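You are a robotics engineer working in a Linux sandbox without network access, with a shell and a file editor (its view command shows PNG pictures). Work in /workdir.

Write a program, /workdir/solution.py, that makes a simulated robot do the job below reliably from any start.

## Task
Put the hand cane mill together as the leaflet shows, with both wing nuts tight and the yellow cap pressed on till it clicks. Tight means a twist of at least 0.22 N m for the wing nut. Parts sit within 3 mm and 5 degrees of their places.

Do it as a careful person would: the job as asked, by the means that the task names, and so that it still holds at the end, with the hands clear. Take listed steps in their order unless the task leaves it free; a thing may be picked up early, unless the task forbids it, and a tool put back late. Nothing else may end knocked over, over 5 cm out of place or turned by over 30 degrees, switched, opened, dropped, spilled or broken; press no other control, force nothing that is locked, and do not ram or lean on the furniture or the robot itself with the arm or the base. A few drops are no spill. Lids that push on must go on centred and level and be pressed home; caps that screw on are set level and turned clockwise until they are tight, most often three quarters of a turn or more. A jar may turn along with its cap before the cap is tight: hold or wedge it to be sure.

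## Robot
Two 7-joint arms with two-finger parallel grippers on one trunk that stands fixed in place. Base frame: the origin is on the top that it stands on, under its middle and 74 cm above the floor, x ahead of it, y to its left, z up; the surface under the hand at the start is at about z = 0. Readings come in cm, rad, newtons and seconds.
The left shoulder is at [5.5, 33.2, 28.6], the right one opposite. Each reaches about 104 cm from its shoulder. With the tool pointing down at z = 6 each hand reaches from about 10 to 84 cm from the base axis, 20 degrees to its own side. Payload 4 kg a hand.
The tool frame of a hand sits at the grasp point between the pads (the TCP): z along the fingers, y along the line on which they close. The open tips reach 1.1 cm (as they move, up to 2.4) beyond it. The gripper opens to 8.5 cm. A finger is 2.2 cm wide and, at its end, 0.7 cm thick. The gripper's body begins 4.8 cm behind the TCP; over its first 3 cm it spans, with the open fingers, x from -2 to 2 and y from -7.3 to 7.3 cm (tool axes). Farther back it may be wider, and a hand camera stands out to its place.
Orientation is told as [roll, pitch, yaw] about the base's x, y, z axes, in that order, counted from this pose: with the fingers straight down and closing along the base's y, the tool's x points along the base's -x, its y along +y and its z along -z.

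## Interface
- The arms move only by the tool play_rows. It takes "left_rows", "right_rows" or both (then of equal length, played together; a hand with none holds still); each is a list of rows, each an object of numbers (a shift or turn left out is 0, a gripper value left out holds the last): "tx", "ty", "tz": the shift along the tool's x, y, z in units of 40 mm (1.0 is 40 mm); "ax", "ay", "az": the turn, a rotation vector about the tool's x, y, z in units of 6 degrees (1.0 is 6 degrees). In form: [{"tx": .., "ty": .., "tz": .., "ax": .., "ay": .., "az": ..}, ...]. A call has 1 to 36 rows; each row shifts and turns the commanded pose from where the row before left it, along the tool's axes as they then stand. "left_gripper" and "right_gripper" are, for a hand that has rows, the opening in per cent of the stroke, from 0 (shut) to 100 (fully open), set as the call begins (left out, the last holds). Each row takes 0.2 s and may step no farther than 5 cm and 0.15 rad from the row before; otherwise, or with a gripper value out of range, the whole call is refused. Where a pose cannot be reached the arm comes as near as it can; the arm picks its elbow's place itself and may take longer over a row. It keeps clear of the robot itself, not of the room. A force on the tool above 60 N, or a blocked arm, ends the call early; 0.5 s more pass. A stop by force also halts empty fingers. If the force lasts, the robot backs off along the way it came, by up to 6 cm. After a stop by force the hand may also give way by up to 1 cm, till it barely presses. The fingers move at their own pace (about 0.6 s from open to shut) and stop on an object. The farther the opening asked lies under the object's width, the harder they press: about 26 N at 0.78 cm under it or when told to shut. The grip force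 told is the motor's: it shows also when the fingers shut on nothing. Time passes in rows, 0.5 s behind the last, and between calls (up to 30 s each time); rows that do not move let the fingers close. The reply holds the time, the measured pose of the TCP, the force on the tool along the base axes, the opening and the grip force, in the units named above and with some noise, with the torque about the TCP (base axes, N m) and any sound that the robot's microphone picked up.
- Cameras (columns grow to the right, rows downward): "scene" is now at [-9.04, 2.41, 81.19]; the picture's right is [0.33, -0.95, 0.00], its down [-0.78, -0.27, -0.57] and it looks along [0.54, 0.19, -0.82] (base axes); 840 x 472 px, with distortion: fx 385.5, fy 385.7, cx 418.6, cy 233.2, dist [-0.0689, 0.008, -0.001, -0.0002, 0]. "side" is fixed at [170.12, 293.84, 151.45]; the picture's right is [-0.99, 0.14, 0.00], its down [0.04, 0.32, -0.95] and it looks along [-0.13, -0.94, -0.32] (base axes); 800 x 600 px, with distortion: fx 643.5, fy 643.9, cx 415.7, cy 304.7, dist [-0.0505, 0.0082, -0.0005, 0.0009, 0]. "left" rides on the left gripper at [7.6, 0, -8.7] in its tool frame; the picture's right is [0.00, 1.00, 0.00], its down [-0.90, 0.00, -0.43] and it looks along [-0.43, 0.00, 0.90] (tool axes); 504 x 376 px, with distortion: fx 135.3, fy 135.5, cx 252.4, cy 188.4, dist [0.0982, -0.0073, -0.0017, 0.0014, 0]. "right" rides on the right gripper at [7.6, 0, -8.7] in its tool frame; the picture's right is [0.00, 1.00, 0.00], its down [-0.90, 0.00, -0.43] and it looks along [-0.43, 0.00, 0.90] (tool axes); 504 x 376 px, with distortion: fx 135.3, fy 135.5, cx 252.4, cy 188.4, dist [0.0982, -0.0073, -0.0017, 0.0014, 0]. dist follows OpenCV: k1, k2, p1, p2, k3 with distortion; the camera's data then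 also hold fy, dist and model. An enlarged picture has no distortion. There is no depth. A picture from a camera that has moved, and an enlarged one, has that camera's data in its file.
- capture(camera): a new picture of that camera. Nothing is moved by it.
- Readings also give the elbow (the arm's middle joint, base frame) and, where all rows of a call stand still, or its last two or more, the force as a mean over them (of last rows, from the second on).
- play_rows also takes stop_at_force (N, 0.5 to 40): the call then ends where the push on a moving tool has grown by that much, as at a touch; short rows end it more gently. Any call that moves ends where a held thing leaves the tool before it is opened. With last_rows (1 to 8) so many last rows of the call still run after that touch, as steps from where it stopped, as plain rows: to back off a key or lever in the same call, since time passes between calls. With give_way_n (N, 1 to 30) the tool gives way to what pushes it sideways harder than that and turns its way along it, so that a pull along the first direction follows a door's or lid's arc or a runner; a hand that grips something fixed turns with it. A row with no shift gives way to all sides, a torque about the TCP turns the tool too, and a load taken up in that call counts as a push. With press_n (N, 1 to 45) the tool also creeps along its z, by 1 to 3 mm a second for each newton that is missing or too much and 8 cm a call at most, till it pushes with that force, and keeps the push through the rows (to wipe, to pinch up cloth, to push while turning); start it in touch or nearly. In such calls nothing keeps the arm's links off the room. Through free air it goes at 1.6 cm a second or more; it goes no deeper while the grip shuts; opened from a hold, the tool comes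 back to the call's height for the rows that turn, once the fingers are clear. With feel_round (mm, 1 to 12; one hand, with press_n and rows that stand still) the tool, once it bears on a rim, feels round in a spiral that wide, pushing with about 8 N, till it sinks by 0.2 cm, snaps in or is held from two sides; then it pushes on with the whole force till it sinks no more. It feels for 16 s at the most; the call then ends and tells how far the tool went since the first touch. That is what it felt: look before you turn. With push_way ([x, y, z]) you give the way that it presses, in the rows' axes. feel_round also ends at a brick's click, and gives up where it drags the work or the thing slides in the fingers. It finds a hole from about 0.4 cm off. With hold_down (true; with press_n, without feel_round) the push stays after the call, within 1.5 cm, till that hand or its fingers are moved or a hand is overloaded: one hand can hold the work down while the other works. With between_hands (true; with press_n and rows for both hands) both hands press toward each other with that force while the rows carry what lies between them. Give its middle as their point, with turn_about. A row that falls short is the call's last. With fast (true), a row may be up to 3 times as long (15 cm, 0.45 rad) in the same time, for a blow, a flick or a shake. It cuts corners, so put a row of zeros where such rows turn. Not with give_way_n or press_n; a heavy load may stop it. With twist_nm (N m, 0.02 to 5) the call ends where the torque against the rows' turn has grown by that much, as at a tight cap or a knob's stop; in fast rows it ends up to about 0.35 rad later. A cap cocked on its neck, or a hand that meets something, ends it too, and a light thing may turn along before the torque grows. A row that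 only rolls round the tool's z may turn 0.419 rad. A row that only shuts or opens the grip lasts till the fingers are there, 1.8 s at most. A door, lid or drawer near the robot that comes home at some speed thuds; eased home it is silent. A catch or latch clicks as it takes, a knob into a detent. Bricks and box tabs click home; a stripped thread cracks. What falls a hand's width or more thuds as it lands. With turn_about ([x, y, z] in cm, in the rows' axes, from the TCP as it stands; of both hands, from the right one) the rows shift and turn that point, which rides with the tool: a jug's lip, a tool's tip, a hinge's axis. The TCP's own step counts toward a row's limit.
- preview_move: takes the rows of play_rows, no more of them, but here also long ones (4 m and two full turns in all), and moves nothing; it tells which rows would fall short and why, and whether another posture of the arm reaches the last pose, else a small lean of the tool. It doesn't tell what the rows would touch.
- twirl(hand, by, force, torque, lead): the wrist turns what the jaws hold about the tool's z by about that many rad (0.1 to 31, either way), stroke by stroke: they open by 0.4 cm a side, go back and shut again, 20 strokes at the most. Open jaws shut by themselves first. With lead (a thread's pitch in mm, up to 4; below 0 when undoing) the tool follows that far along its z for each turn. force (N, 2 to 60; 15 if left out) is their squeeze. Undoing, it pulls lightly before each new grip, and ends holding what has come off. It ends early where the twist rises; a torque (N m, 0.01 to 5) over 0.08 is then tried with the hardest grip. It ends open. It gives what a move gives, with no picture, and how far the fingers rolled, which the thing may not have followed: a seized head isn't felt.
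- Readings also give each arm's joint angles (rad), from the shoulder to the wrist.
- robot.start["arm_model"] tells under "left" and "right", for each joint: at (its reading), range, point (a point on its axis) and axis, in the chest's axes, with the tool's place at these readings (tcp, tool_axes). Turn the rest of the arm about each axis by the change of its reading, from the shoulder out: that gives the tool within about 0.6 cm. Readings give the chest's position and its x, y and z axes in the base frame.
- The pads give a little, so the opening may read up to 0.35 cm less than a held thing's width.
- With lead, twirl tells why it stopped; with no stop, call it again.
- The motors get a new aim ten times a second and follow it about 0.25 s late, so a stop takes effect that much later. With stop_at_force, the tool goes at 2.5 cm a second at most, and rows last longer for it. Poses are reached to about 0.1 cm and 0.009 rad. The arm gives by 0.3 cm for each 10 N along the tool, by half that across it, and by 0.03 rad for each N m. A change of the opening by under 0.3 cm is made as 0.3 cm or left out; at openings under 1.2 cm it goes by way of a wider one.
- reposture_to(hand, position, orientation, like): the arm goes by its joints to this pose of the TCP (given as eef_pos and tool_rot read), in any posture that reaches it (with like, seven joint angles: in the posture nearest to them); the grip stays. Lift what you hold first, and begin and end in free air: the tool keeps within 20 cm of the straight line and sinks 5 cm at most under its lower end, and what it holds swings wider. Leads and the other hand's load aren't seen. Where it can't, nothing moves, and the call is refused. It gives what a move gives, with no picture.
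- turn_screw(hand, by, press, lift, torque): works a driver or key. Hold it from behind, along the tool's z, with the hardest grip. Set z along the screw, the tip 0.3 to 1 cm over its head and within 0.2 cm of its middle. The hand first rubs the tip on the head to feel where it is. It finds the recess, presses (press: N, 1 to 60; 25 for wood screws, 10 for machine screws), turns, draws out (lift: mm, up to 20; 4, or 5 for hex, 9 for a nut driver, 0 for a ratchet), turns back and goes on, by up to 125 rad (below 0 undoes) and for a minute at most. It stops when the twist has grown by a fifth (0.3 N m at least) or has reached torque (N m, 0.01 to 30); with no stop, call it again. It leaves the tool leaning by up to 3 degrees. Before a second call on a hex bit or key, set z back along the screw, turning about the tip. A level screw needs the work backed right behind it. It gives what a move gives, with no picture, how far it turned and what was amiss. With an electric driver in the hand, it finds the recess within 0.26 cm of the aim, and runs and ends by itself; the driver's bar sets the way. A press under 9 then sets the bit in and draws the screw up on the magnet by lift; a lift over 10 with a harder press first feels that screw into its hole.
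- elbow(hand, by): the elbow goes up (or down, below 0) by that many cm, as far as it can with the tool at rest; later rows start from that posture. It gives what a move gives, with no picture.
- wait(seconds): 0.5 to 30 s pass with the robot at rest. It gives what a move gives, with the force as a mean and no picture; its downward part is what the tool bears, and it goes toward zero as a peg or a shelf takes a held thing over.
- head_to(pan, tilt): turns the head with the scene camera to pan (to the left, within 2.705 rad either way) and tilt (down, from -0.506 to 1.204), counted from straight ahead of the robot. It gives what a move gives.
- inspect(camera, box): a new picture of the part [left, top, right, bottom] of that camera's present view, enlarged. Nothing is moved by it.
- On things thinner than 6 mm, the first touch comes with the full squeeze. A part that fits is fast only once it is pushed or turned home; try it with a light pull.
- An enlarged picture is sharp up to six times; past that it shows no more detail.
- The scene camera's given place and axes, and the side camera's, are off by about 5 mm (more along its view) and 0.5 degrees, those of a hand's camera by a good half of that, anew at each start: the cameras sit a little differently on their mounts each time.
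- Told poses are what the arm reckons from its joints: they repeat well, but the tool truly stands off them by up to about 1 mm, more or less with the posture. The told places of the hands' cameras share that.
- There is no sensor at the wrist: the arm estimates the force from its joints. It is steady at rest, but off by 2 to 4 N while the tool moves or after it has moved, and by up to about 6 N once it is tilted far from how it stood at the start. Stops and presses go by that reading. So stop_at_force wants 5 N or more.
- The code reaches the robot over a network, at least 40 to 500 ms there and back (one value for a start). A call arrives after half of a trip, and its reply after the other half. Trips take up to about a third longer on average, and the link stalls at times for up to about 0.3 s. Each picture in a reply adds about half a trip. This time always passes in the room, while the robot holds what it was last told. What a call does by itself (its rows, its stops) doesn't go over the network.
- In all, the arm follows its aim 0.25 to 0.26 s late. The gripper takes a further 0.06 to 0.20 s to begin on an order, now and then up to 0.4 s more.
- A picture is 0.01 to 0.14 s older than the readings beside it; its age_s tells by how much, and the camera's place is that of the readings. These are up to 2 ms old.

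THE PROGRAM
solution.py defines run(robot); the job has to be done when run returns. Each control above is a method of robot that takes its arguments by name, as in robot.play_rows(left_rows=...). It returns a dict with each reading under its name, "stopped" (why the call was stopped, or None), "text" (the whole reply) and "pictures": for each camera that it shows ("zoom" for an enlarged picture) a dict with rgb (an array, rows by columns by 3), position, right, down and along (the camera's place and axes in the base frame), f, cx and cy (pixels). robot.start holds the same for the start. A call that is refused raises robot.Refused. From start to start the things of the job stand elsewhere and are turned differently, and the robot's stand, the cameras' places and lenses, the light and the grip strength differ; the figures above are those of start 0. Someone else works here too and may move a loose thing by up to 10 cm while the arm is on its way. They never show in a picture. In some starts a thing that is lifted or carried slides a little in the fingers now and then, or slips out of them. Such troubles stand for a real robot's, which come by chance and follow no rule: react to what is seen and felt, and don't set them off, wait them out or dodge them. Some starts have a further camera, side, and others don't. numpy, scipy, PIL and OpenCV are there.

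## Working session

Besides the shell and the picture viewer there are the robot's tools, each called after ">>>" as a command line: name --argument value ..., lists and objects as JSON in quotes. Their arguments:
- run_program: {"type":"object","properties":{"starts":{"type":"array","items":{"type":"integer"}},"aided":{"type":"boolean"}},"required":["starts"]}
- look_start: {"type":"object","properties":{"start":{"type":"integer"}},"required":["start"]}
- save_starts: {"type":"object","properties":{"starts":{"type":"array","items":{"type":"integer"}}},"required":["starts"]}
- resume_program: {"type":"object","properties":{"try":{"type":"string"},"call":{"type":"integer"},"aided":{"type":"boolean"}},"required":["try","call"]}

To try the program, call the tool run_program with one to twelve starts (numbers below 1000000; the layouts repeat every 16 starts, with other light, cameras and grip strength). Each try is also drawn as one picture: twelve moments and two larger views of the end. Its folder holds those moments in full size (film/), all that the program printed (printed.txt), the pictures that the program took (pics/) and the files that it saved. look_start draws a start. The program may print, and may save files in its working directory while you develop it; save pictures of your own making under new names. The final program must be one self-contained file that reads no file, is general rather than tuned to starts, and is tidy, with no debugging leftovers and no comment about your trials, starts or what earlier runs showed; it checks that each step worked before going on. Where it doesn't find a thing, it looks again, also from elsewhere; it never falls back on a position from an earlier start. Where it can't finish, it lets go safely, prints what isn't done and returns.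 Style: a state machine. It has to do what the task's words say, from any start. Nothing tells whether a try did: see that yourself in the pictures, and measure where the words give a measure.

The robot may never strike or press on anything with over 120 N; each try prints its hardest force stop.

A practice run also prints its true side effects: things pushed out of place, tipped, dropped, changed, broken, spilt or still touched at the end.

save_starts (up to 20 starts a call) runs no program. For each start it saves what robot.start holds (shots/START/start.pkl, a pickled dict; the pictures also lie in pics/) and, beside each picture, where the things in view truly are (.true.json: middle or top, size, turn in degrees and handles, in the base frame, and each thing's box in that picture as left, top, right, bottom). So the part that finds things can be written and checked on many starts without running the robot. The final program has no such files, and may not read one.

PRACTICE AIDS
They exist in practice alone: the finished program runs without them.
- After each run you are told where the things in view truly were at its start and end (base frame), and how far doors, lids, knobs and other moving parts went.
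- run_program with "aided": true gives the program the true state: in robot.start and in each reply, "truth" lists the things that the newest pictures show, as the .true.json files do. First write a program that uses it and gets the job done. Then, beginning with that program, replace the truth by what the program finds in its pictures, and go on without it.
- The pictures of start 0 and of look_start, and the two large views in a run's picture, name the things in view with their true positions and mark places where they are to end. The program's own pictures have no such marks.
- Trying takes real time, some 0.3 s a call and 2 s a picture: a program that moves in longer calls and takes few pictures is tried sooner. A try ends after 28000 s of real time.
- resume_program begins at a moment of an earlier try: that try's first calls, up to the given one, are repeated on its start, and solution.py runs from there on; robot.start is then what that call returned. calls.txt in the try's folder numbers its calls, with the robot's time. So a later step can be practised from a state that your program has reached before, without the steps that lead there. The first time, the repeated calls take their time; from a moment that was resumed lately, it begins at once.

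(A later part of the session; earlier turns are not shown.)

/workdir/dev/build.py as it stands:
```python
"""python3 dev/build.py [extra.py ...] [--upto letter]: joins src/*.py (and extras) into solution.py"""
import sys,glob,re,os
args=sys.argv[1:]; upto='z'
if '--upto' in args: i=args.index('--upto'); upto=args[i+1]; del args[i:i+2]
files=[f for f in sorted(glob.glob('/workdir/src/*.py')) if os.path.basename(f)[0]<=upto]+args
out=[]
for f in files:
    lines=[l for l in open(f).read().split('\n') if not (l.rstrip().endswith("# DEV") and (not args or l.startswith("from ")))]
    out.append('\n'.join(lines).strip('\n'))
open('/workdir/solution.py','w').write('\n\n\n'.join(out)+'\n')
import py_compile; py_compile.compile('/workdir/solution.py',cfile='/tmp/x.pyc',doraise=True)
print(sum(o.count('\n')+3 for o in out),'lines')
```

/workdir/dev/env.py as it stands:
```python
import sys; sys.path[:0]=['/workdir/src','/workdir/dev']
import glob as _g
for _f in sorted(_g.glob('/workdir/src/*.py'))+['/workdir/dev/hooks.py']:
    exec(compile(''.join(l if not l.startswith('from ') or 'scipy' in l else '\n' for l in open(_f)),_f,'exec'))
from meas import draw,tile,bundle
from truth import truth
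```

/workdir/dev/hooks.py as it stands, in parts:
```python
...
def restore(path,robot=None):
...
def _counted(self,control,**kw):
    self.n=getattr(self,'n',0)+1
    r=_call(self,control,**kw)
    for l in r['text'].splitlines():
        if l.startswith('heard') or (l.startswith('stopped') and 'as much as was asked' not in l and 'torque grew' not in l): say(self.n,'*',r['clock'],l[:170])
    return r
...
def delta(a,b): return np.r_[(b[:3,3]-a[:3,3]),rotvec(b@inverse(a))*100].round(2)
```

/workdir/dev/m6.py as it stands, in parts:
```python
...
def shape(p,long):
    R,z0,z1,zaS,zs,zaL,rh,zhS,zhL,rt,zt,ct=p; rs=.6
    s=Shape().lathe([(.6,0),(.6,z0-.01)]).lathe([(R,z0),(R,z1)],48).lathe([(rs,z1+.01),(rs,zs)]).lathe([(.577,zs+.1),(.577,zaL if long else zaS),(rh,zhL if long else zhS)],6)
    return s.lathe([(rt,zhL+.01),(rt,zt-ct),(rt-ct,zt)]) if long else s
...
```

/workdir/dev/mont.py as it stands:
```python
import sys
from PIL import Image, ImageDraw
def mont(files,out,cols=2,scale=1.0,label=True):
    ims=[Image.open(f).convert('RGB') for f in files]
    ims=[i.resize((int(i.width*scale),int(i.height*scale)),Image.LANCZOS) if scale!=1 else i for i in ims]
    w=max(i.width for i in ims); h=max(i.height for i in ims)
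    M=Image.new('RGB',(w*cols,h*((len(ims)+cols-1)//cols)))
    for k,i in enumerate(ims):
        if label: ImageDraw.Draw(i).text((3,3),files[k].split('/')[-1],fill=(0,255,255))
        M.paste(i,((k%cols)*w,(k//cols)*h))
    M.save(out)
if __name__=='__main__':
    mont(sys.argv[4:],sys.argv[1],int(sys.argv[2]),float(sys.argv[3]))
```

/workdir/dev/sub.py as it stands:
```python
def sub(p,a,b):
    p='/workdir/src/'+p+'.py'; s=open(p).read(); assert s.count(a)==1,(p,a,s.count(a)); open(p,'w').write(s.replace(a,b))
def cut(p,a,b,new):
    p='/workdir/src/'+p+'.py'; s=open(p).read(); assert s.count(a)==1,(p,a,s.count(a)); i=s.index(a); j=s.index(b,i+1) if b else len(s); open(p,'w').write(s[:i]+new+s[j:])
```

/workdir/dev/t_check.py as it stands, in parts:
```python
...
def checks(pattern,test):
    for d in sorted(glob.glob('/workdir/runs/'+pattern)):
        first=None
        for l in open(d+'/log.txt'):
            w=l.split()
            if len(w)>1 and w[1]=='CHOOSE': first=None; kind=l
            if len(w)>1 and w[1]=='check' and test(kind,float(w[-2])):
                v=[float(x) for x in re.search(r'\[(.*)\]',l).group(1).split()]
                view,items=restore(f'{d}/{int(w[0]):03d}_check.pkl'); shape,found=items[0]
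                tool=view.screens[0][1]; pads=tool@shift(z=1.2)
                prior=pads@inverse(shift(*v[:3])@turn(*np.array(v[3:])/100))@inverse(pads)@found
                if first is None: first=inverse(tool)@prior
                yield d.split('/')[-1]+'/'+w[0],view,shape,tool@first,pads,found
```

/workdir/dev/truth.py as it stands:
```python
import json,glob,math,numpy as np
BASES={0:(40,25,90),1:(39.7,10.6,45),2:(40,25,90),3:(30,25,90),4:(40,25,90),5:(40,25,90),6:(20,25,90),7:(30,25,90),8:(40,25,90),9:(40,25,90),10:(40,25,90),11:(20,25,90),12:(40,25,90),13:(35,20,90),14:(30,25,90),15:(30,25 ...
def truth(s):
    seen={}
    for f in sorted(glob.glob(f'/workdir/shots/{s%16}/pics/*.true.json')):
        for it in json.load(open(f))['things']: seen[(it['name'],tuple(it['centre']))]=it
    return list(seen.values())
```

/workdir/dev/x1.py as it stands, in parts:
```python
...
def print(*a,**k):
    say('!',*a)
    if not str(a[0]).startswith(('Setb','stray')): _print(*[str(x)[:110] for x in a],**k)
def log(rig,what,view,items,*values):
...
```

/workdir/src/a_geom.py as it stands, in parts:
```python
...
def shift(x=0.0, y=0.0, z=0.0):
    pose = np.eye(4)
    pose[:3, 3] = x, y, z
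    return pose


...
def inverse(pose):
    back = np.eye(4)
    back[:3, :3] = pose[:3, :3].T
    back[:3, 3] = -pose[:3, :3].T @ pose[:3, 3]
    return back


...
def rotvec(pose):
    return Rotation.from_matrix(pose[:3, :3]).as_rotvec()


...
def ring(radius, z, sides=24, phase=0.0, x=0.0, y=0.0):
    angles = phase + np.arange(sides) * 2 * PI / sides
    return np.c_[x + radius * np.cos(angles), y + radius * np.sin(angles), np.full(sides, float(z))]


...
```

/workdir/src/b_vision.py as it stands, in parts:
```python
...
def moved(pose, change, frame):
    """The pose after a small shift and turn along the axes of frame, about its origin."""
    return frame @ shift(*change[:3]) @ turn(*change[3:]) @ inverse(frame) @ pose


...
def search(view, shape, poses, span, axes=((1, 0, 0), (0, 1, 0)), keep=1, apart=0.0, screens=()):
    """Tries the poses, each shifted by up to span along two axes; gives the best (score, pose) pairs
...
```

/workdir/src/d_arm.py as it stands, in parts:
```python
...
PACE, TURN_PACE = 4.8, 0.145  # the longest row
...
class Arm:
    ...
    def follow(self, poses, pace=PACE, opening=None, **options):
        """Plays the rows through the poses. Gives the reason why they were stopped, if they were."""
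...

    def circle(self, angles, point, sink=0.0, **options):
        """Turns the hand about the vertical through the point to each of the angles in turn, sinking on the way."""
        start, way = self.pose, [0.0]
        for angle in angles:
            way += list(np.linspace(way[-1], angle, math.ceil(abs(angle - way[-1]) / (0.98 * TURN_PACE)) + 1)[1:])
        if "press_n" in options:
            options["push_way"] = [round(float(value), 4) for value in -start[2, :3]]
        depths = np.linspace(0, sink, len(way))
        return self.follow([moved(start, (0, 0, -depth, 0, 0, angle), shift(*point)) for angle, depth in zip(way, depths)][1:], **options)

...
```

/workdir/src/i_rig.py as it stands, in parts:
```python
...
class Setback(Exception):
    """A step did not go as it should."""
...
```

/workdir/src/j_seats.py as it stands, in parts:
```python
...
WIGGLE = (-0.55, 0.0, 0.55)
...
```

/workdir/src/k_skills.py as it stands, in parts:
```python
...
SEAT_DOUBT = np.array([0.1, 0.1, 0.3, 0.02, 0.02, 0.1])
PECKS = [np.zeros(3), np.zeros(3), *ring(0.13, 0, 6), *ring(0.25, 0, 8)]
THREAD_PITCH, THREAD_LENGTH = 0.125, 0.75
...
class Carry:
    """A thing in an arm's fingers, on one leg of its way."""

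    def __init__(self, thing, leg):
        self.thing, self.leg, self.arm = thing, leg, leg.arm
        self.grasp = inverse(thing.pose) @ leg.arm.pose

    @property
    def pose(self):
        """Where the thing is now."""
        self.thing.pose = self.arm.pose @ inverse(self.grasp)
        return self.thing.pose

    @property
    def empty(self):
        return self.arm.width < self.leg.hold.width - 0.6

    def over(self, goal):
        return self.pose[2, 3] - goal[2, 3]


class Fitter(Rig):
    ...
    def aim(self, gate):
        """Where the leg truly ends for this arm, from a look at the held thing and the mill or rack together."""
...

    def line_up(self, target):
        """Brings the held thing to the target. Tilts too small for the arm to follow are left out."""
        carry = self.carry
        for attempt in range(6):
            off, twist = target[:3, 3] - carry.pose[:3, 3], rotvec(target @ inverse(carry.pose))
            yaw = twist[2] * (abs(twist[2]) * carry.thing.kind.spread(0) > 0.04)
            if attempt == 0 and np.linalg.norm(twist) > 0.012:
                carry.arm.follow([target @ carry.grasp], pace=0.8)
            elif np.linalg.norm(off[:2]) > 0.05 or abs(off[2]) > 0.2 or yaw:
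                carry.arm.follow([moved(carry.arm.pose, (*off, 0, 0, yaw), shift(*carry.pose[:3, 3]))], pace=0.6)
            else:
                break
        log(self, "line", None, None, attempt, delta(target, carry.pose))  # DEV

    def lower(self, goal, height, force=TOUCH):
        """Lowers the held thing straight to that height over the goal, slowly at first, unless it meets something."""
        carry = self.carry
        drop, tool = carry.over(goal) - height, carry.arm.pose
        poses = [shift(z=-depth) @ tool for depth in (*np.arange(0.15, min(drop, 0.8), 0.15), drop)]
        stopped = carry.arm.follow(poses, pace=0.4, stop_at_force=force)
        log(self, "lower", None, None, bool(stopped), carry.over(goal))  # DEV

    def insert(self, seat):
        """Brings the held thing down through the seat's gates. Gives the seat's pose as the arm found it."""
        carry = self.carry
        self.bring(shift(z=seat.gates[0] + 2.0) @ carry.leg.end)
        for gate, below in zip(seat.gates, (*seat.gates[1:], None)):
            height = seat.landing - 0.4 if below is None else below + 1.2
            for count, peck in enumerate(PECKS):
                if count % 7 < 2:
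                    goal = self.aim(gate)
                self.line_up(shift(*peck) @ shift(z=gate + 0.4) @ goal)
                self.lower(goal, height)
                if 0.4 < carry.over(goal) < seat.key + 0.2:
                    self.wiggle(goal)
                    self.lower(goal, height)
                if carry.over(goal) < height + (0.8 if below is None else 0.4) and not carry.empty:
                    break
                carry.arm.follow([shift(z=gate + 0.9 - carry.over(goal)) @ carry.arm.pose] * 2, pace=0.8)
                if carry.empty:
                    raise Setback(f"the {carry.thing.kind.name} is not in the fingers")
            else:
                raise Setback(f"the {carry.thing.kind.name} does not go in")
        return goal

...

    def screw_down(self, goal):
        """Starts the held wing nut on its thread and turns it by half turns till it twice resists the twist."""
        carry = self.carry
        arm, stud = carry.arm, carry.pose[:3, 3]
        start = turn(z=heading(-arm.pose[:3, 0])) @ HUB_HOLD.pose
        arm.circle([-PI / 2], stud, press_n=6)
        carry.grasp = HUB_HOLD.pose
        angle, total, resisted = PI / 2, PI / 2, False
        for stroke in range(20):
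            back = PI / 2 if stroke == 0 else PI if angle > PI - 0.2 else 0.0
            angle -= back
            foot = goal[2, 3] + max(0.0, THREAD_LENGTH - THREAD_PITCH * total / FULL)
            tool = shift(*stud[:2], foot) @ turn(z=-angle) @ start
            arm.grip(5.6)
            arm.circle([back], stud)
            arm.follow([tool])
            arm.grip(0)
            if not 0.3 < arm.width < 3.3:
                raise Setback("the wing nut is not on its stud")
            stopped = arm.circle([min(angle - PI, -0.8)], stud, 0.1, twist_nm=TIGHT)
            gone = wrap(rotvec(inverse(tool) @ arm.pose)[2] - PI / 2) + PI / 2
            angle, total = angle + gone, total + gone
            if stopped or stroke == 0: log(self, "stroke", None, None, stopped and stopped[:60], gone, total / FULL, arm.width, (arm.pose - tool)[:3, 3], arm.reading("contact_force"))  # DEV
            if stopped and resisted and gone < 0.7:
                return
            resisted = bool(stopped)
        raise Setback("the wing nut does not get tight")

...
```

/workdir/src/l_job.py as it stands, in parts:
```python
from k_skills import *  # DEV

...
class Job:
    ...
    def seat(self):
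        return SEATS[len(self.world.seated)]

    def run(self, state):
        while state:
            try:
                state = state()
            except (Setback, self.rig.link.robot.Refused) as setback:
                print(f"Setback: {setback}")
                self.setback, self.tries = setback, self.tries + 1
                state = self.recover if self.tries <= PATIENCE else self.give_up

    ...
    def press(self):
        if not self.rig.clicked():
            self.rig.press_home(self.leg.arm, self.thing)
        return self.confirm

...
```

```bash
cd /workdir && cat > /tmp/ed.py <<'E'
exec(open('/workdir/dev/sub.py').read())
cut('k_skills','''    def line_up(self, target):''','''        log(self, "line"''','''    def line_up(self, target):
        """Brings the held thing's origin to the target's. Turns too small for the arm to follow are left out."""
        carry = self.carry
        for attempt in range(4):
            off = target[:3, 3] - carry.pose[:3, 3]
            if attempt == 0 and np.linalg.norm(rotvec(inverse(carry.pose) @ target)) > min(0.012, 0.1 / carry.thing.kind.radius):
                carry.arm.follow([target @ carry.grasp], pace=0.8)
            elif np.linalg.norm(off[:2]) > 0.05 or abs(off[2]) > 0.2:
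                carry.arm.follow([shift(*off) @ carry.arm.pose], pace=0.6)
            else:
                break
''')
cut('k_skills','''            height = seat.landing - 0.4 if below''','''    def screw_down''','''            for peck in PECKS:
                goal = self.aim(gate)
                if peck is PECKS[0]: peck = peck + NOISE * np.random.randn(3) * (1, 1, 0)  # DEV
                self.line_up(shift(*peck) @ shift(z=gate + 0.4) @ goal)
                if self.work_down(goal, seat.landing if below is None else below + 1.4, seat.key):
                    break
                carry.arm.follow([shift(z=gate + 0.9 - carry.over(goal)) @ carry.arm.pose] * 2, pace=0.8)
            else:
                raise Setback(f"the {carry.thing.kind.name} does not go in")
        return goal

    def work_down(self, goal, height, key):
        """Lowers the held thing to that height over the goal. Where it is stopped, it is turned to and fro
        so that its bore finds the hexagon, or moved round till it finds the hole. Tells whether it got there."""
        carry, wiggled = self.carry, False
        for remedies in (3, 2, 1, 0):
            self.lower(goal, height - 0.4)
            if carry.empty:
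                raise Setback(f"the {carry.thing.kind.name} is not in the fingers")
            if carry.over(goal) < height + 0.3 or not remedies:
                break
            wiggled = not wiggled and carry.over(goal) < key + 0.2
            if wiggled:
                stopped = carry.arm.circle([WIGGLE[0], WIGGLE[-1], 0.0], carry.pose[:3, 3], press_n=6)
            else:
                stopped = carry.arm.press([carry.arm.pose] * 2, press_n=10, feel_round=3)
            log(self, "wiggle" if wiggled else "feel", None, None, stopped and stopped[30:75], delta(goal, carry.pose))  # DEV
        return carry.over(goal) < height + 0.3

''')
sub('k_skills','PECKS = [np.zeros(3), np.zeros(3), *ring(0.13, 0, 6), *ring(0.25, 0, 8)]','PECKS = [np.zeros(3), np.zeros(3), *ring(0.25, 0, 4)]')
cut('d_arm','''    def circle(self''','''    @property
    def twisted''','''    def press(self, poses, **options):
        """Follows the poses with options that make the tool push straight down."""
        return self.follow(poses, push_way=(-self.pose[2, :3]).round(4).tolist(), **options)

    def circle(self, angles, point, sink=0.0, **options):
        """Turns the hand about the vertical through the point to each of the angles in turn, sinking on the way."""
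        start, way = self.pose, [0.0]
        for angle in angles:
            way += list(np.linspace(way[-1], angle, math.ceil(abs(angle - way[-1]) / (0.98 * TURN_PACE)) + 1)[1:])
        poses = [moved(start, (0, 0, -depth, 0, 0, angle), shift(*point)) for angle, depth in zip(way, np.linspace(0, sink, len(way)))]
        return (self.press if "press_n" in options else self.follow)(poses[1:], **options)

''')
s=open('/workdir/dev/x1.py').read()
s=s.replace("and 'torque grew' not in l)","and 'torque grew' not in l and 'it sank' not in l)")
if 'NOISE' not in s: s='NOISE=0.0\n'+s
open('/workdir/dev/x1.py','w').write(s)
E
python3 /tmp/ed.py; echo "NOISE=0.1" > /tmp/n.py; python3 dev/build.py dev/hooks.py dev/x1.py /tmp/n.py; cat > dev/sum.py <<'E'
# sum.py run-number(s): one paragraph for each try: setbacks, retries and odd sits
import sys,glob,re
for n in sys.argv[1:]:
  for d in sorted(glob.glob(f'/workdir/runs/{n}*'),key=lambda d:int(d.split('start')[-1])):
    L=open(d+'/log.txt').read().splitlines(); out=[]; seat=None; last=''; clock=''
    for l in L:
        w=l.split()
        if not w: continue
        if w[0].isdigit(): last=w[0]
        add=lambda t: out.append(f'[{last} s{seat}] '+t)
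        if len(w)>1 and w[1]=='CHOOSE': seat=w[2]; clock=w[-1]
        elif w[0]=='!' and w[1]!='strayed': add(' '.join(w[1:]).replace('Setback: ','').replace('the ','')[:60])
        elif len(w)>1 and w[1]=='feel': add('feel>'+re.search(r'\[(.*)\]',l).group(1).split()[2])
        elif len(w)>1 and w[1]=='twisted': add('twisted')
        elif len(w)>3 and w[1]=='*' and not('snap' in l and seat=='17'): add(' '.join(w[3:])[:50])
        elif len(w)>2 and w[1]=='sits':
            v=[float(x) for x in re.search(r'\[(.*)\]',l).group(1).split()]
            if float(w[2])<0.5 or (max(map(abs,v[:3]))>0.3 and seat not in('11','12')): add('sits '+' '.join(w[2:6]))
        elif 'Error' in l: out.append(l[:100])
    print(d.split('/')[-1],f'calls {last} t{clock}:','; '.join(out)[:1300])
E
```

```text
1963 lines
```

>>> run_program --starts '[0,4,8,15]'

```text
start 0: the program ran to its end; ended at 1528 s after 533 calls; force stops 0; side effects: none; picture: runs/038_start0/film.png
truly, at the start (base frame, cm): flanged bush middle [50.0, 9.6, 1.3], turned 90.0 degrees; flanged bush middle [52.0, 2.1, 1.3], turned -7.0 degrees; flanged bush middle [61.3, -17.1, 1.3], turned 77.0 degrees; flanged bush middle [59.4, 11.9, 1.3], turned 27.0 degrees; flanged bush middle [56.0, -8.6, 1.3], turned 155.0 degrees; flanged bush middle [54.8, -12.9, 1.3], turned -75.0 degrees; short-shaft roller middle [28.8, 17.4, 7.7], turned -63.0 degrees; gear middle [59.6, 39.8, 1.2], turned 71.0 degrees; long-shaft roller middle [20.5, 19.5, 9.4], turned 99.0 degrees; gear middle [29.5, 37.2, 1.2], turned 6.0 degrees; short-shaft roller middle [43.8, -14.6, 2.6], turned -98.0 degrees; gear middle [35.5, 59.5, 1.2], turned 158.0 degrees; bearing plate middle [51.4, 31.7, 0.7],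 turned 94.0 degrees; crank middle [53.2, 69.4, 3.9], turned 132.0 degrees; cane guide middle [50.1, 60.0, 4.5], turned 171.0 degrees; wing nut middle [41.2, 44.0, 0.7], turned -136.0 degrees
truly, at the end (base frame, cm): flanged bush middle [40.0, 19.4, 15.6], turned 68.0 degrees; flanged bush middle [40.0, 24.9, 4.6], turned 7.0 degrees; flanged bush middle [40.0, 19.4, 4.6], turned 22.0 degrees; flanged bush middle [39.9, 30.5, 4.6], turned 112.0 degrees; flanged bush middle [40.0, 30.4, 15.6], turned 22.0 degrees; flanged bush middle [40.0, 24.9, 15.6], turned 6.0 degrees; short-shaft roller middle [40.0, 19.4, 11.5], turned 39.0 degrees; gear middle [59.6, 39.8, 1.2], turned 71.0 degrees; long-shaft roller middle [40.0, 25.0, 13.2], turned 52.0 degrees; gear middle [29.5, 37.2, 1.2], turned 6.0 degrees; short-shaft roller middle [40.0, 30.4, 11.5], turned 0.0 degrees; gear middle [35.5, 59.5, 1.2], turned 158.0 degrees; bearing plate middle [40.1, 24.9, 14.9], turned -90.0 degrees; crank middle [53.2, 69.4, 3.9], turned 132.0 degrees; cane guide middle [44.5, 22.2, 7.7], turned -89.0 degrees; wing nut middle [33.9, 48.1, 1.3], turned -106.0 degrees
Not fitted: wing nut, gear, gear, gear, crank, cap

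start 4: the program ran to its end; ended at 1633 s after 651 calls; force stops 0; side effects: none; picture: runs/038_start4/film.png
truly, at the start (base frame, cm): flanged bush middle [60.8, -3.6, 1.3], turned 84.0 degrees; flanged bush middle [31.2, 11.9, 1.3], turned 48.0 degrees; flanged bush middle [46.4, -20.6, 1.3], turned 160.0 degrees; flanged bush middle [47.3, -7.0, 1.3], turned -171.0 degrees; flanged bush middle [53.6, -4.0, 1.3], turned -99.0 degrees; flanged bush middle [58.6, -11.1, 1.3], turned -158.0 degrees; short-shaft roller middle [37.4, -23.2, 2.6], turned 72.0 degrees; gear middle [24.9, 39.1, 1.2], turned -91.0 degrees; long-shaft roller middle [38.2, 7.3, 9.4], turned 168.0 degrees; gear middle [42.3, 67.4, 1.2], turned 88.0 degrees; short-shaft roller middle [53.8, 4.6, 7.7], turned -151.0 degrees; gear middle [29.4, 53.5, 1.2], turned 156.0 degrees; bearing plate middle [57.7, 30.3, 0.7], turned 88.0 degrees; crank middle [26.4, 69.6, 3.9], turned 53.0 degrees; cane guide middle [51.1, 64.9, 4.5], turned 104.0 degrees; wing nut middle [41.0, 56.0, 0.7], turned -173.0 degrees
truly, at the end (base frame, cm): flanged bush middle [40.0, 24.9, 4.6], turned 112.0 degrees; flanged bush middle [39.9, 30.5, 15.5], turned -129.0 degrees; flanged bush middle [40.1, 24.9, 15.5], turned 158.0 degrees; flanged bush middle [40.0, 30.5, 4.6], turned -80.0 degrees; flanged bush middle [40.0, 19.5, 15.6], turned -131.0 degrees; short-shaft roller middle [39.9, 30.5, 11.5], turned -120.0 degrees; gear middle [39.9, 30.5, 18.0], turned -66.0 degrees; long-shaft roller middle [40.1, 24.9, 13.2], turned -145.0 degrees; gear middle [40.1, 24.9, 18.0], turned -25.0 degrees; short-shaft roller middle [40.0, 19.5, 11.5], turned -58.0 degrees; gear middle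 [40.0, 19.5, 18.0], turned 6.0 degrees; bearing plate middle [40.0, 25.0, 14.9], turned -90.0 degrees; crank middle [39.6, 30.5, 22.9], turned 95.0 degrees; cane guide middle [44.5, 22.2, 7.7], turned -91.0 degrees; wing nut middle [40.0, 12.5, 16.8], turned 121.0 degrees; wing nut middle [40.0, 37.5, 16.8], turned 177.0 degrees
The mill is put together.

start 8: the program ran to its end; ended at 800 s after 271 calls; force stops 0; side effects: none; picture: runs/038_start8/film.png
truly, at the start (base frame, cm): flanged bush middle [44.2, 8.4, 1.3], turned 131.0 degrees; flanged bush middle [57.0, 6.7, 1.3], turned -16.0 degrees; flanged bush middle [44.0, -18.4, 1.3], turned -79.0 degrees; flanged bush middle [19.7, 21.2, 1.3], turned -118.0 degrees; flanged bush middle [57.4, -26.0, 1.3], turned -153.0 degrees; flanged bush middle [34.1, -30.0, 1.3], turned 95.0 degrees; short-shaft roller middle [30.5, 13.1, 2.6], turned 6.0 degrees; gear middle [45.9, 59.8, 1.2], turned 82.0 degrees; long-shaft roller middle [28.1, 26.0, 9.4], turned -109.0 degrees; gear middle [15.6, 34.4, 1.2], turned -93.0 degrees; short-shaft roller middle [50.7, -7.9, 7.7], turned 138.0 degrees; gear middle [37.0, 62.0, 1.2], turned 42.0 degrees; bearing plate middle [54.4, 25.0, 0.7], turned 92.0 degrees; crank middle [60.7, 70.3, 3.9], turned -104.0 degrees; cane guide middle [34.9, 53.9, 4.5], turned 98.0 degrees; wing nut middle [57.1, 43.3, 0.7], turned -28.0 degrees
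truly, at the end (base frame, cm): flanged bush middle [44.2, 8.4, 1.3], turned 131.0 degrees; flanged bush middle [36.4, 25.7, 4.7], turned 108.0 degrees; flanged bush middle [38.9, 21.8, 5.9], turned 163.0 degrees; flanged bush middle [11.3, 23.2, 1.3], turned -15.0 degrees; flanged bush middle [40.0, 30.5, 4.6], turned 172.0 degrees; flanged bush middle [34.1, -30.0, 1.3], turned 95.0 degrees; short-shaft roller middle [39.7, 30.6, 11.5], turned 92.0 degrees; gear middle [45.9, 59.8, 1.2], turned 82.0 degrees; long-shaft roller middle [15.3, 26.1, 2.6], turned 143.0 degrees; gear middle [15.6, 34.4, 1.2], turned -93.0 degrees; short-shaft roller middle [14.9, 15.3, 2.6], turned -12.0 degrees; gear middle [37.0, 62.0, 1.2], turned 42.0 degrees; bearing plate middle [38.6, 25.2, 14.8], turned 84.0 degrees; crank middle [60.7, 70.3, 3.9], turned -104.0 degrees; cane guide middle [44.5, 22.2, 7.7], turned 90.0 degrees; wing nut middle [57.1, 43.3, 0.7], turned -28.0 degrees
Not fitted: plate, bush, bush, bush, wing nut, wing nut, gear, gear, gear, crank, cap

start 15: the program ran to its end; ended at 0 s after 0 calls; force stops 0; side effects: none; picture: runs/038_start15/film.png
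truly, at the start (base frame, cm): flanged bush middle [48.2, -14.5, 1.3], turned 11.0 degrees; flanged bush middle [21.1, 18.5, 1.3], turned -120.0 degrees; flanged bush middle [51.7, -2.4, 1.3], turned -50.0 degrees; flanged bush middle [39.7, -23.3, 1.3], turned 46.0 degrees; flanged bush middle [37.1, 6.6, 1.3], turned -61.0 degrees; flanged bush middle [41.8, 15.0, 1.3], turned -85.0 degrees; short-shaft roller middle [40.3, -10.8, 7.7], turned 62.0 degrees; gear middle [43.5, 55.7, 1.2], turned -152.0 degrees; long-shaft roller middle [12.0, -23.4, 9.4], turned 66.0 degrees; gear middle [18.0, 35.2, 1.2], turned -135.0 degrees; short-shaft roller middle [12.2, 23.8, 7.7], turned -105.0 degrees; gear middle [17.7, 52.6, 1.2], turned 129.0 degrees; bearing plate middle [48.8, 26.7, 0.7], turned 91.0 degrees; crank middle [22.3, 68.1, 3.9], turned 105.0 degrees; cane guide middle [43.1, 72.2, 4.5], turned -156.0 degrees; wing nut middle [33.8, 66.8, 0.7], turned 43.0 degrees
truly, at the end (base frame, cm): flanged bush middle [48.2, -14.5, 1.3], turned 11.0 degrees; flanged bush middle [21.1, 18.5, 1.3], turned -120.0 degrees; flanged bush middle [51.7, -2.4, 1.3], turned -50.0 degrees; flanged bush middle [39.7, -23.3, 1.3], turned 46.0 degrees; flanged bush middle [37.1, 6.6, 1.3], turned -61.0 degrees; flanged bush middle [41.8, 15.0, 1.3], turned -85.0 degrees; short-shaft roller middle [40.3, -10.8, 7.7], turned 62.0 degrees; gear middle [43.5, 55.7, 1.2], turned -152.0 degrees; long-shaft roller middle [12.0, -23.4, 9.4], turned 66.0 degrees; gear middle [18.0, 35.2, 1.2], turned -135.0 degrees; short-shaft roller middle [12.2, 23.8, 7.7], turned -105.0 degrees; gear middle [17.7, 52.6, 1.2], turned 129.0 degrees; bearing plate middle [48.8, 26.7, 0.7], turned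 91.0 degrees; crank middle [22.3, 68.1, 3.9], turned 105.0 degrees; cane guide middle [43.1, 72.2, 4.5], turned -156.0 degrees; wing nut middle [33.8, 66.8, 0.7], turned 43.0 degrees
CRASH AttributeError("'Link' object has no attribute 'n'")
```

```bash
cd /workdir && python3 dev/sum.py $(ls runs | tail -1 | cut -c1-3)
```

```text
038_start0 calls 532 t1518.00: [17 sNone] twisted; [24 sNone] twisted; [67 s0] wing nut is not where it was; [71 s0] twisted; [87 s0] stopped in row 2 (right hand): it sank and bears a; [87 s0] feel>-.07; [122 s2] stopped in row 2 (left hand): it sank and bears ag; [122 s2] feel>-.01; [138 s3] feel>.85; [140 s3] feel>.60; [142 s3] feel>.33; [148 s3] stopped in row 2 (left hand): it sank and bears ag; [148 s3] feel>-.06; [169 s4] sits 0.71 [.02 -.02 -.38; [171 s5] short roller lies another way; [185 s5] sits 0.75 [.03 .03 -.46; [217 s6] sits 0.78 [-.08 -.00 -.33; [250 s7] stopped in row 2 (left hand): it sank and bears ag; [250 s7] feel>-.18; [260 s8] stopped in row 4 (left hand): the held thing left ; [260 s8] bush is not in fingers; [278 s8] stopped in row 2 (left hand): it sank and bears ag; [278 s8] feel>-.13; [324 s10] twisted; [328 s10] twisted; [330 s10] left arm did not get there; [331 s10] twisted; [335 s10] twisted; [337 s10] left arm did not get there; [339 s10] twisted; [342 s10] twisted; [345 s10] heard: thud; [345 s10] stopped in row 20 (left hand): the held thing left; [345 s10] left arm was stopped in row 20 (left hand): held thing left ; [365 s10] feel>.12; [369 s10] sits 0.93 [-.10 -.02 .35; [371 s11] twisted; [375 s11] wing nut is not where it was; [381 s11] wing nut is not where it was; [391
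038_start4 calls 650 t1519.20: [4 sNone] twisted; [52 s0] wing nut is not where it was; [59 s0] bush is not where it was; [118 s3] stopped in row 2 (left hand): it sank and bears ag; [118 s3] feel>-.06; [128 s4] twisted; [140 s4] sits 0.77 [-.08 .15 -.53; [142 s5] short roller lies another way; [157 s5] sits 0.75 [.03 .18 -.53; [177 s6] twisted; [181 s6] twisted; [183 s6] left arm did not get there; [194 s6] short roller lies another way; [210 s6] sits 0.76 [-.01 .11 -.46; [229 s7] stopped in row 2 (left hand): it sank and bears ag; [229 s7] feel>-.04; [251 s8] feel>-.22; [298 s11] wing nut is not where it was; [319 s11] twisted; [401 s12] wing nut is not where it was; [403 s12] twisted; [409 s12] wing nut is not where it was; [415 s12] wing nut is not where it was; [421 s12] wing nut lies another way; [438 s12] twisted; [463 s12] twisted; [600 s16] feel>.54; [608 s16] stopped in row 2 (left hand): it sank and bears ag; [608 s16] feel>-.19; [624 s17] feel>1.1; [626 s17] feel>1.1; [628 s17] feel>1.0; [650 s17] The mill is put together.
038_start8 calls 270 t793.10: [6 sNone] twisted; [21 sNone] twisted; [26 sNone] twisted; [118 s3] stopped in row 2 (left hand): it sank and bears ag; [118 s3] feel>-.03; [136 s4] feel>1.7; [138 s4] feel>1.6; [140 s4] feel>1.5; [149 s4] sits 0.80 [.03 .09 -.40; [151 s5] short roller lies another way; [165 s5] sits 0.74 [-.03 .01 -.40; [195 s6] sits 0.80 [-.06 -.04 -.32; [212 s7] stopped in row 2 (left hand): it sank and bears ag; [212 s7] feel>1.3; [214 s7] feel>1.1; [216 s7] stopped in row 2 (left hand): it sank and bears ag; [216 s7] feel>-.39; [220 s7] sits 0.32 [-.14 .04 .03; [220 s7] plate is not at its place; [226 s7] twisted; [270 s7] Not fitted: plate, bush, bush, bush, wing nut, wing nut, gea
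038_start15 calls  t: AttributeError: 'Link' object has no attribute 'n'
```

```bash
cd /workdir && grep -h -A3 " twisted" runs/038_start4/log.txt | grep -E "twisted|strayed|^!" | cut -c1-200 | head -14; echo; sed -n '/^324 tw/,/^346 /p' runs/038_start0/log.txt | cut -c1-200; grep -h -B1 " other " runs/038_start[48]/log.txt | cut -c1-120 | head -20
```

```text
4 twisted left [.18 -.10 1.1 1.4 .09 1.8 -.10] [22.3 58.3 46.0]
6 untwisted [-.81 -.02 .18 1.4 .01 1.8 -.01] [22.3 58.3 46.0]
128 twisted left [.04 .55 -.93 1.8 .50 1.1 .94] [38.2 7.3 18.9]
130 untwisted [.67 .23 .00 1.4 -.00 1.6 1.4] [38.1 7.4 38.0]
! strayed [  9.14   9.03 -30.48] [0.01 0.01 0.46] [0.62 0.06 0.   1.02 0.01 2.05 1.41] [-0.25  0.18  1.89  0.01  1.07  1.32]
177 twisted left [1.6 1.5 1.0 1.1 .07 1.2 -1.9] [49.0 -4.3 6.1]
179 untwisted [1.2 .85 .04 .98 1.1 1.8 -2.0] [49.0 -4.4 38.0]
! strayed [  7.31  -5.38 -20.18] [ 0.16  0.78 -0.09] [ 1.67  0.47  1.96  1.7   0.18  1.28 -0.92] [ 0.02  0.19  1.87 -0.1   1.14 -1.  ]
181 twisted left [1.7 .47 2.0 1.7 .18 1.3 -.92] [40.0 41.7 43.6]
183 untwisted [.46 -.00 .12 1.7 .69 1.6 -1.5] [40.0 41.7 43.6]
! strayed [ 1.01  0.24 -1.9 ] [-0.03  0.03 -0.02] [ 0.18  0.16  0.26  1.85 -0.14  1.16 -0.96] [ 0.02  0.19  1.87 -0.1   1.14 -1.  ]
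! Setback: the left arm did not get there
319 twisted left [.10 1.5 -1.0 .93 -.05 1.3 1.9] [44.9 -13.6 5.7]
321 untwisted [.41 .92 -.06 .75 -1.0 1.8 1.8] [44.9 -13.7 38.0]

324 twisted left [1.5 1.4 1.0 .96 -.19 1.3 -1.7] [51.0 -9.5 5.5]
326 untwisted [1.1 .96 .04 .43 .85 1.9 -1.7] [50.9 -9.3 38.0]
! strayed [-29.89  16.63  -3.07] [0.11 1.38 0.38] [ 1.16  0.73  0.93  0.64  0.13  1.93 -1.26] [ 0.42  0.43  1.75 -0.52  1.47 -0.7 ]
328 twisted left [1.2 .73 .93 .64 .13 1.9 -1.3] [51.1 7.0 46.4]
330 untwisted [.88 .67 .01 .62 .71 2.0 -1.5] [51.1 7.0 46.5]
! strayed [-25.67   7.08 -12.36] [0.27 1.2  0.28] [ 1.2   0.57  1.25  0.82 -0.01  2.05 -0.98] [ 0.42  0.43  1.75 -0.52  1.47 -0.7 ]
! Setback: the left arm did not get there
331 twisted left [1.2 .57 1.3 .82 -.01 2.1 -.98] [44.3 18.3 50.9]
333 untwisted [1.1 .52 1.1 .82 .08 2.0 -1.1] [44.4 18.4 50.9]
! strayed [  5.9   25.47 -41.33] [-1.21  0.35  2.66] [ 1.29  0.46  1.11  1.07  0.11  1.88 -1.12] [-0.5   1.05  1.01 -0.42  1.23  2.02]
335 twisted left [1.3 .46 1.1 1.1 .11 1.9 -1.1] [43.3 19.2 46.7]
337 untwisted [.70 .35 .02 1.0 .48 2.0 -1.5] [43.3 19.2 46.6]
! strayed [  8.89  30.73 -40.25] [ 1.06 -0.49 -2.86] [ 1.5   0.33  1.24  1.22  0.11  1.9  -0.9 ] [-0.5   1.05  1.01 -0.42  1.23  2.02]
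! Setback: the left arm did not get there
339 twisted left [1.5 .33 1.2 1.2 .11 1.9 -.90] [37.3 20.6 46.9]
341 untwisted [.70 .20 .02 1.2 .36 2.0 -1.2] [37.3 20.7 46.9]
! strayed [ 12.71  29.76 -41.73] [ 0.65 -0.52 -2.46] [ 1.38  0.32  1.17  1.06 -0.02  2.05 -0.4 ] [-0.5   1.05  1.01 -0.42  1.23  2.02]
342 twisted left [1.4 .32 1.2 1.1 -.02 2.0 -.40] [35.9 17.9 49.8]
344 untwisted [1.2 .25 .81 1.1 .08 2.1 -.53] [35.9 17.9 49.8]
345 * 955.6 heard: thud
345 * 955.6 stopped in row 20 (left hand): the held thing left the tool; the commanded pose is now the measured one
! Setback: the left arm was stopped in row 20 (left hand): the held thing left the tool; the commanded pose is now the measured one
347 seek 0.00 [49.9 -5.8 .00] []
347 CHOOSE 10 bush 2.22 ('bush', '[53.4 -19.1 1.5]', 'right', False, 43, 2, None) 960.70
350 sight 0.87 [.02 -.32 .00 .00 -.00 -12.0]
351 down [-.00 -.01 .03 -.29 -.32 -.03]
354 check 0.88 [-.10 -.05 .17 -3.0 -1.4 -4.3] 2.94 -1.20
357 check 0.89 [.01 -.01 .00 -1.1 -.15 -1.4] 2.94 0.00
357 aim 0.74 [.09 -.07 -.02 .00 .00 -.17]
360 line 3 [-.00 -.04 .11 .48 .07 .66]
361 lower False 2.03
362 check 0.91 [.00 -.01 -.00 -.20 -.33 -.59] 2.94 -1.00
362 aim 0.68 [.04 -.10 -.27 .00 .00 -.12]
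363 line 1 [-.04 .00 .17 -.02 -.12 1.2]
364 lower True 0.32
365 feel None [-.02 -.07 .12 1.9 -1.1 3.6]
366 lower False 0.13
369 sits 0.93 [-.10 -.02 .35 -.31 -.12 -.48]
369 CHOOSE 11 wing nut 5.62 ('wing nut', '[33.8 48.2 1.2]', 'left', False, 27, 0, 0) 1029.70
371 twisted left [-.01 -.07 .93 1.4 .06 1.8 -.05] [22.3 58.3 46.1]
373 untwisted [-.66 -.03 .33 1.4 .01 1.8 -.00] [22.2 58.3 46.0]
375 sight 0.19 [-.03 -.10 .00 .00 -.00 26.7]
375 other 0.31 2 [-1.7 -.09 .88 -4.2 166.1 -.14]
! Setback: the wing nut is not where it was
379 seek 0.00 [33.8 48.2 .00] []
379 CHOOSE 11 wing nut 2.80 ('wing nut', '[33.8 48.2 1.3]', 'left', False, 0, 0, None) 1068.10
381 sight 0.20 [.01 -.06 -.00 -.00 .00 12.1]
381 other 0.30 2 [-1.4 .51 .88 25.7 164.9 -28.7]
! Setback: the wing nut is not where it was
385 seek 0.00 [33.8 48.2 .00] ['wing nut']
389 seek 0.00 [27.1 48.0 -.00] []
389 CHOOSE 11 wing nut 5.72 ('wing nut', '[33.9 48.0 1.3]', 'left', False, 20, 0, 0) 1101.90
391 sight 0.22 [-.13 .18 .00 .00 .00 40.1]
391 other 0.27 3 [-1.6 .58 .88 68.7 151.6 17.9]
! Setback: the wing nut is not where it was
395 seek 0.00 [33.9 48.0 .00] ['wing nut']
399 seek 0.00 [27.1 48.0 -.00] []
399 CHOOSE 11 wing nut 5.62 ('wing nut', '[33.9 48.0 1.3]', 'left', False, 27, 0, 0) 1137.30
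401 sight 0.18 [.17 .13 .00 -.00 -.00 -38.7]
401 other 0.32 2 [-1.7 .16 .88 .77 166.1 -1.8]
! Setback: the wing nut is not where it was
405 seek 0.00 [33.9 48.0 .00] ['wing nut']
409 seek 0.00 [27.1 48.0 -.00] []
409 CHOOSE 11 wing nut 5.72 ('wing nut', '[33.9 48.0 1.3]', 'left', False, 20, 0, 0) 1172.20
411 sight 0.21 [-.07 .17 .00 .00 .00 -38.6]
411 other 0.75 None [.21 .09 2.7 85.9 301.9 -1.0]
! Setback: the wing nut lies another way
411 CHOOSE 11 wing nut 10.90 ('wing nut', '[41.3 68.8 .68]', 'left', False, 0, 1, 1) 1181.70
413 sight 0.73 [.05 -.09 -.00 .00 -.00 2.2]
414 down [-.03 .03 -.03 .45 .00 -.07]
417 check 0.75 [.00 -.03 -.04 .66 3.0 .68] 4.19 -0.20
419 check 0.77 [.02 .01 -.02 .71 -.22 .65] 4.19 -0.80
423 line 3 [-.06 -.01 .05 .19 1.0 -.56]
424 lower False 0.07
427 sight 0.81 [-.05 -.01 -.00 .00 -.00 -.73]
427 CHOOSE 11 wing nut 6.90 ('wing nut', '[52.5 -7.9 .68]', 'left', False, 47, 1, 0) 1222.80
429 sight 0.63 [-.09 -.08 .00 -.00 .00 -.66]
430 down [.01 .03 .10 -.22 -.26 -.22]
433 check 0.67 [.03 -.02 -.18 -.58 -.14 -.82] 4.19 -1.40
435 check 0.64 [-.00 -.00 .01 .10 .41 .08] 4.19 -2.10
436 line 1 [-.02 .00 -.00 -.08 .87 .31]
437 lower False 0.05
440 sight 0.66 [.00 .01 -.00 .00 -.00 -.38]
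440 CHOOSE 11 wing nut 0.30 ('wing nut', '[42.5 -12.0 1.2]', 'left', False, 0, 0, None) 1255.40
442 sight 0.64 [-.05 -.03 -.00 -.00 -.00 .04]
443 down [.02 -.00 .05 -.14 -.14 .50]
445 * 1271.8 stopped in row 5 (left hand): the held thing left the tool; the commanded pose is now the measured one
! Setback: the wing nut is not in the fingers
449 seek 0.00 [42.4 -11.9 .00] []
449 CHOOSE 11 wing nut 0.30 ('wing nut', '[42.4 -11.8 1.2]', 'left', False, 0, 0, None) 1282.30
451 sight 0.68 [.08 -.05 -.00 -.00 .00 .09]
452 down [.00 -.02 -.03 -.36 .05 .12]
455 check 0.62 [-.05 .00 .02 -1.1 .10 -.30] 4.15 -1.00
457 check 0.68 [-.07 .02 .11 1.1 1.3 1.1] 4.15 0.40
457 aim 0.85 [.00 -.17 -.11 .00 .00 .50]
461 line 3 [-.07 -.06 -.05 .44 -.06 .40]
462 lower True 1.35
463 * 1317.8 stopped in row 2 (left hand): it sank and bears again, or is held from two sides; the commanded pose is now the measured one
463 feel it sank and bears again, or is held from two  [-.11 .08 .55 .07 .72 .19]
464 lower False 0.55
470 stroke None 3.15 0.75 1.67 [.09 .17 -.02] [-1.2 4.7 .80]
525 stroke stopped in row 18 (left hand): the torque grew by the amount 2.30 6.12 1.61 [.01 .18 -.03] [-1.2 .90 -.50]
529 stroke stopped in row 3 (left hand): the torque grew by the amount  0.09 6.13 1.55 [.08 .05 -.00] [1.7 -1.0 .10]
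532 sits 0.72 [-.03 -.01 .59 .73 .37 40.0]
532 CHOOSE 12 wing nut inf ('wing nut', '[34.1 48.1 1.5]', 'left', False, 180, None, None) 1518.00
! Not fitted: wing nut, gear, gear, gear, crank, cap
52 sight 0.17 [-.73 -.81 .00 -.00 .00 -39.7]
52 other 0.35 None [-1.7 .81 .12 -26.0 2.3 -3.0]
--
59 sight 0.01 [.09 .01 -.00 .00 .00 .00]
59 other 0.57 None [-3.1 3.8 .93 146.9 13.0 -216.8]
--
124 sight 0.60 [-.03 -.02 .00 .00 .00 .00]
124 other 0.60 0 [-.03 -.02 .00 .00 .00 .00]
--
142 sight 0.55 [.02 .00 -.00 .00 -.00 -.00]
142 other 0.73 None [.08 -.01 -.52 -.42 1.4 -1.4]
--
171 sight 0.59 [.14 .02 -.00 -.00 .00 -.09]
171 other 0.73 None [.08 -.01 -.28 -1.9 -1.3 -.01]
--
194 sight 0.61 [.03 -.00 -.00 .00 .00 .00]
194 other 0.81 None [.03 -.05 -.50 -1.9 .09 2.5]
--
298 sight 0.19 [-.08 -.05 -.00 -.00 -.00 18.5]
298 other 0.28 2 [-.30 1.5 .88 157.8 53.7 -24.6]
```

```bash
cd /workdir && awk '/CHOOSE/{p=($3=="7")} p' runs/038_start8/log.txt | cut -c1-150 | head -32
```

```text
195 CHOOSE 7 plate 3.24 ('plate', '[54.4 25.1 .70]', 'left', False, 20, 0, None) 577.30
197 sight 0.97 [-.04 -.07 -.00 -.00 -.00 -.15]
198 down [-.02 .03 -.05 .18 .48 .38]
201 check 0.93 [-.01 -.01 .09 .00 .33 .07] 4.40 -5.00
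203 check 0.89 [-.01 -.00 .01 -.03 .12 -.02] 4.40 -3.90
203 aim 0.80 [.12 .07 -.02 .00 -.00 -.39]
204 line 1 [.00 .04 .01 .04 -.39 .27]
205 lower False 3.75
206 check 0.84 [.07 .01 .03 -.31 -6.9 -.23] 4.40 -0.30
206 aim 0.56 [-.02 .01 .07 .00 .00 .12]
210 line 3 [-.06 .17 .02 1.7 .25 -.62]
211 lower True 3.17
212 * 620.3 stopped in row 2 (left hand): it sank and bears again, or is held from two sides; the commanded pose is now the measured one
212 feel it sank and bears again, or is held from two  [-.81 .09 1.3 4.6 1.8 -7.0]
213 lower True 1.33
214 feel None [-.88 .23 1.1 5.4 .67 -8.0]
215 lower True 1.14
216 * 648.2 stopped in row 2 (left hand): it sank and bears again, or is held from two sides; the commanded pose is now the measured one
216 feel it sank and bears again, or is held from two  [-1.3 .34 -.39 9.3 .14 -12.1]
217 lower False -0.39
220 sits 0.32 [-.14 .04 .03 .07 -.47 -.07]
! Setback: the plate is not at its place
222 seek 0.00 [38.7 25.3 .00] ['plate']
225 seek 0.00 [27.0 25.0 -.00] ['plate']
226 twisted left [.34 -.13 1.2 1.4 .12 1.8 -.14] [22.4 58.2 46.0]
228 untwisted [-.71 -.02 .28 1.4 .01 1.8 -.01] [22.4 58.2 46.0]
230 seek 0.00 [51.0 25.0 .00] ['plate']
232 seek 0.00 [27.0 48.0 -.00] ['plate']
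234 seek 0.00 [51.0 48.0 -.00] ['plate']
236 seek 0.00 [27.0 2.0 .00] ['plate']
238 seek 0.00 [51.0 2.0 .00] ['plate']
240 seek 0.00 [27.0 71.0 -.00] ['plate']
```

```bash
cd /workdir && awk '/CHOOSE/{p=($3=="4"||$3=="5"||$3=="6")} p' runs/038_start8/log.txt | grep -E "lower|feel|sits|aim|check" | cut -c1-110 | head -32; python3 dev/mont.py /tmp/m.png 2 0.8 runs/038_start8/203_aim.jpg runs/038_start8/206_aim.jpg
```

```text
128 check 0.79 [-.06 -.03 .15 -.12 .65 -.12] 1.12 -5.80
130 check 0.79 [.09 -.01 .07 .03 -.63 -.35] 1.00 -2.70
130 aim 0.82 [-.02 -.01 .06 .00 .00 -.54]
135 lower True 1.78
136 feel None [-.11 .37 1.7 -.43 -.64 -2.4]
137 lower True 1.70
138 feel None [-.47 .54 1.6 .18 -.08 -1.4]
139 lower True 1.59
140 feel None [-.43 .40 1.5 .18 .20 -2.1]
141 lower True 1.51
143 check 0.80 [-.10 -.01 -.30 -.71 -1.1 1.1] 1.00 -5.50
143 aim 0.80 [.00 -.01 .06 -.00 .00 -.40]
146 lower False -0.17
149 sits 0.80 [.03 .09 -.40 -1.1 -.09 -1.0]
157 check 0.68 [-.00 -.01 -.09 .60 .20 .58] 1.00 -5.50
159 check 0.77 [.02 -.00 .02 .20 -.67 .07] 1.00 -3.60
159 aim 0.81 [-.01 .03 -.07 -.00 .00 -.34]
162 lower False -0.27
165 sits 0.74 [-.03 .01 -.40 -1.0 -.15 -.15]
172 check 0.75 [-.03 .01 .00 -.11 -1.2 .43] 5.08 -5.30
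174 check 0.75 [-.00 .01 .01 -.14 -.09 -.05] 5.08 -7.80
176 lower False -0.00
187 check 0.80 [-.18 -.03 .50 1.3 -23.4 1.2] 1.00 -1.30
189 check 0.80 [.33 -.01 -.87 -1.1 12.8 2.5] 1.00 -5.60
189 aim 0.72 [-.08 -.03 -.06 .00 .00 -.03]
192 lower False -0.23
195 sits 0.80 [-.06 -.04 -.32 1.1 -.82 -6.3]
```

View /tmp/m.png

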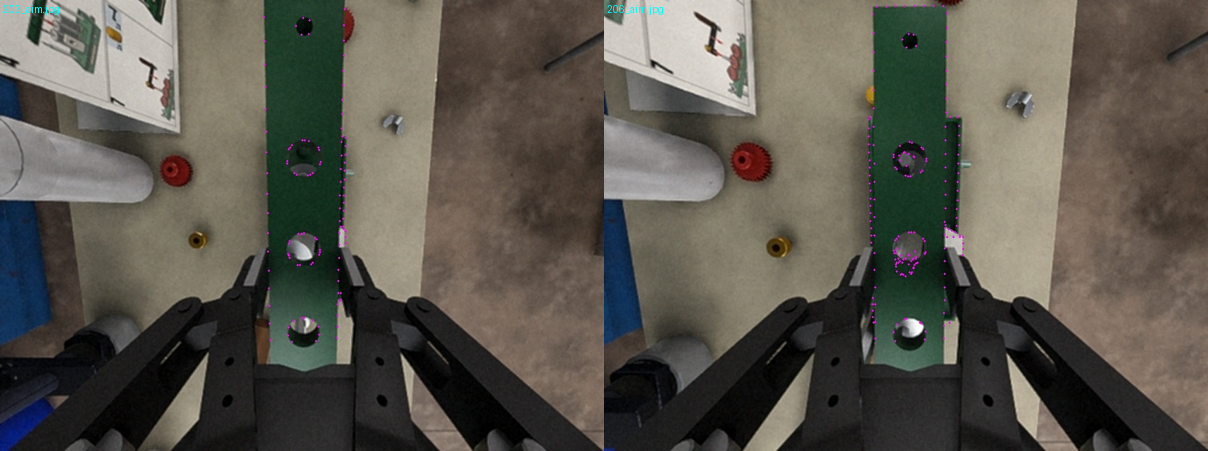

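```bash
cd /workdir && python3 - <<'E'
exec(open('/workdir/dev/env.py').read())
v,_=restore('runs/038_start8/206_aim.pkl'); a=cv2.resize(v.rgb[60:330,200:310],None,fx=2.6,fy=2.6,interpolation=cv2.INTER_CUBIC)
v,_=restore('runs/038_start8/195_sits.pkl'); b=cv2.resize(v.rgb,None,fx=a.shape[0]/376,fy=a.shape[0]/376)
cv2.imwrite('/tmp/m.png',(255*(np.hstack([a,b[:a.shape[0]]])/255.)**.7).astype(np.uint8)[...,::-1])
E
```

```text
(no output)
```

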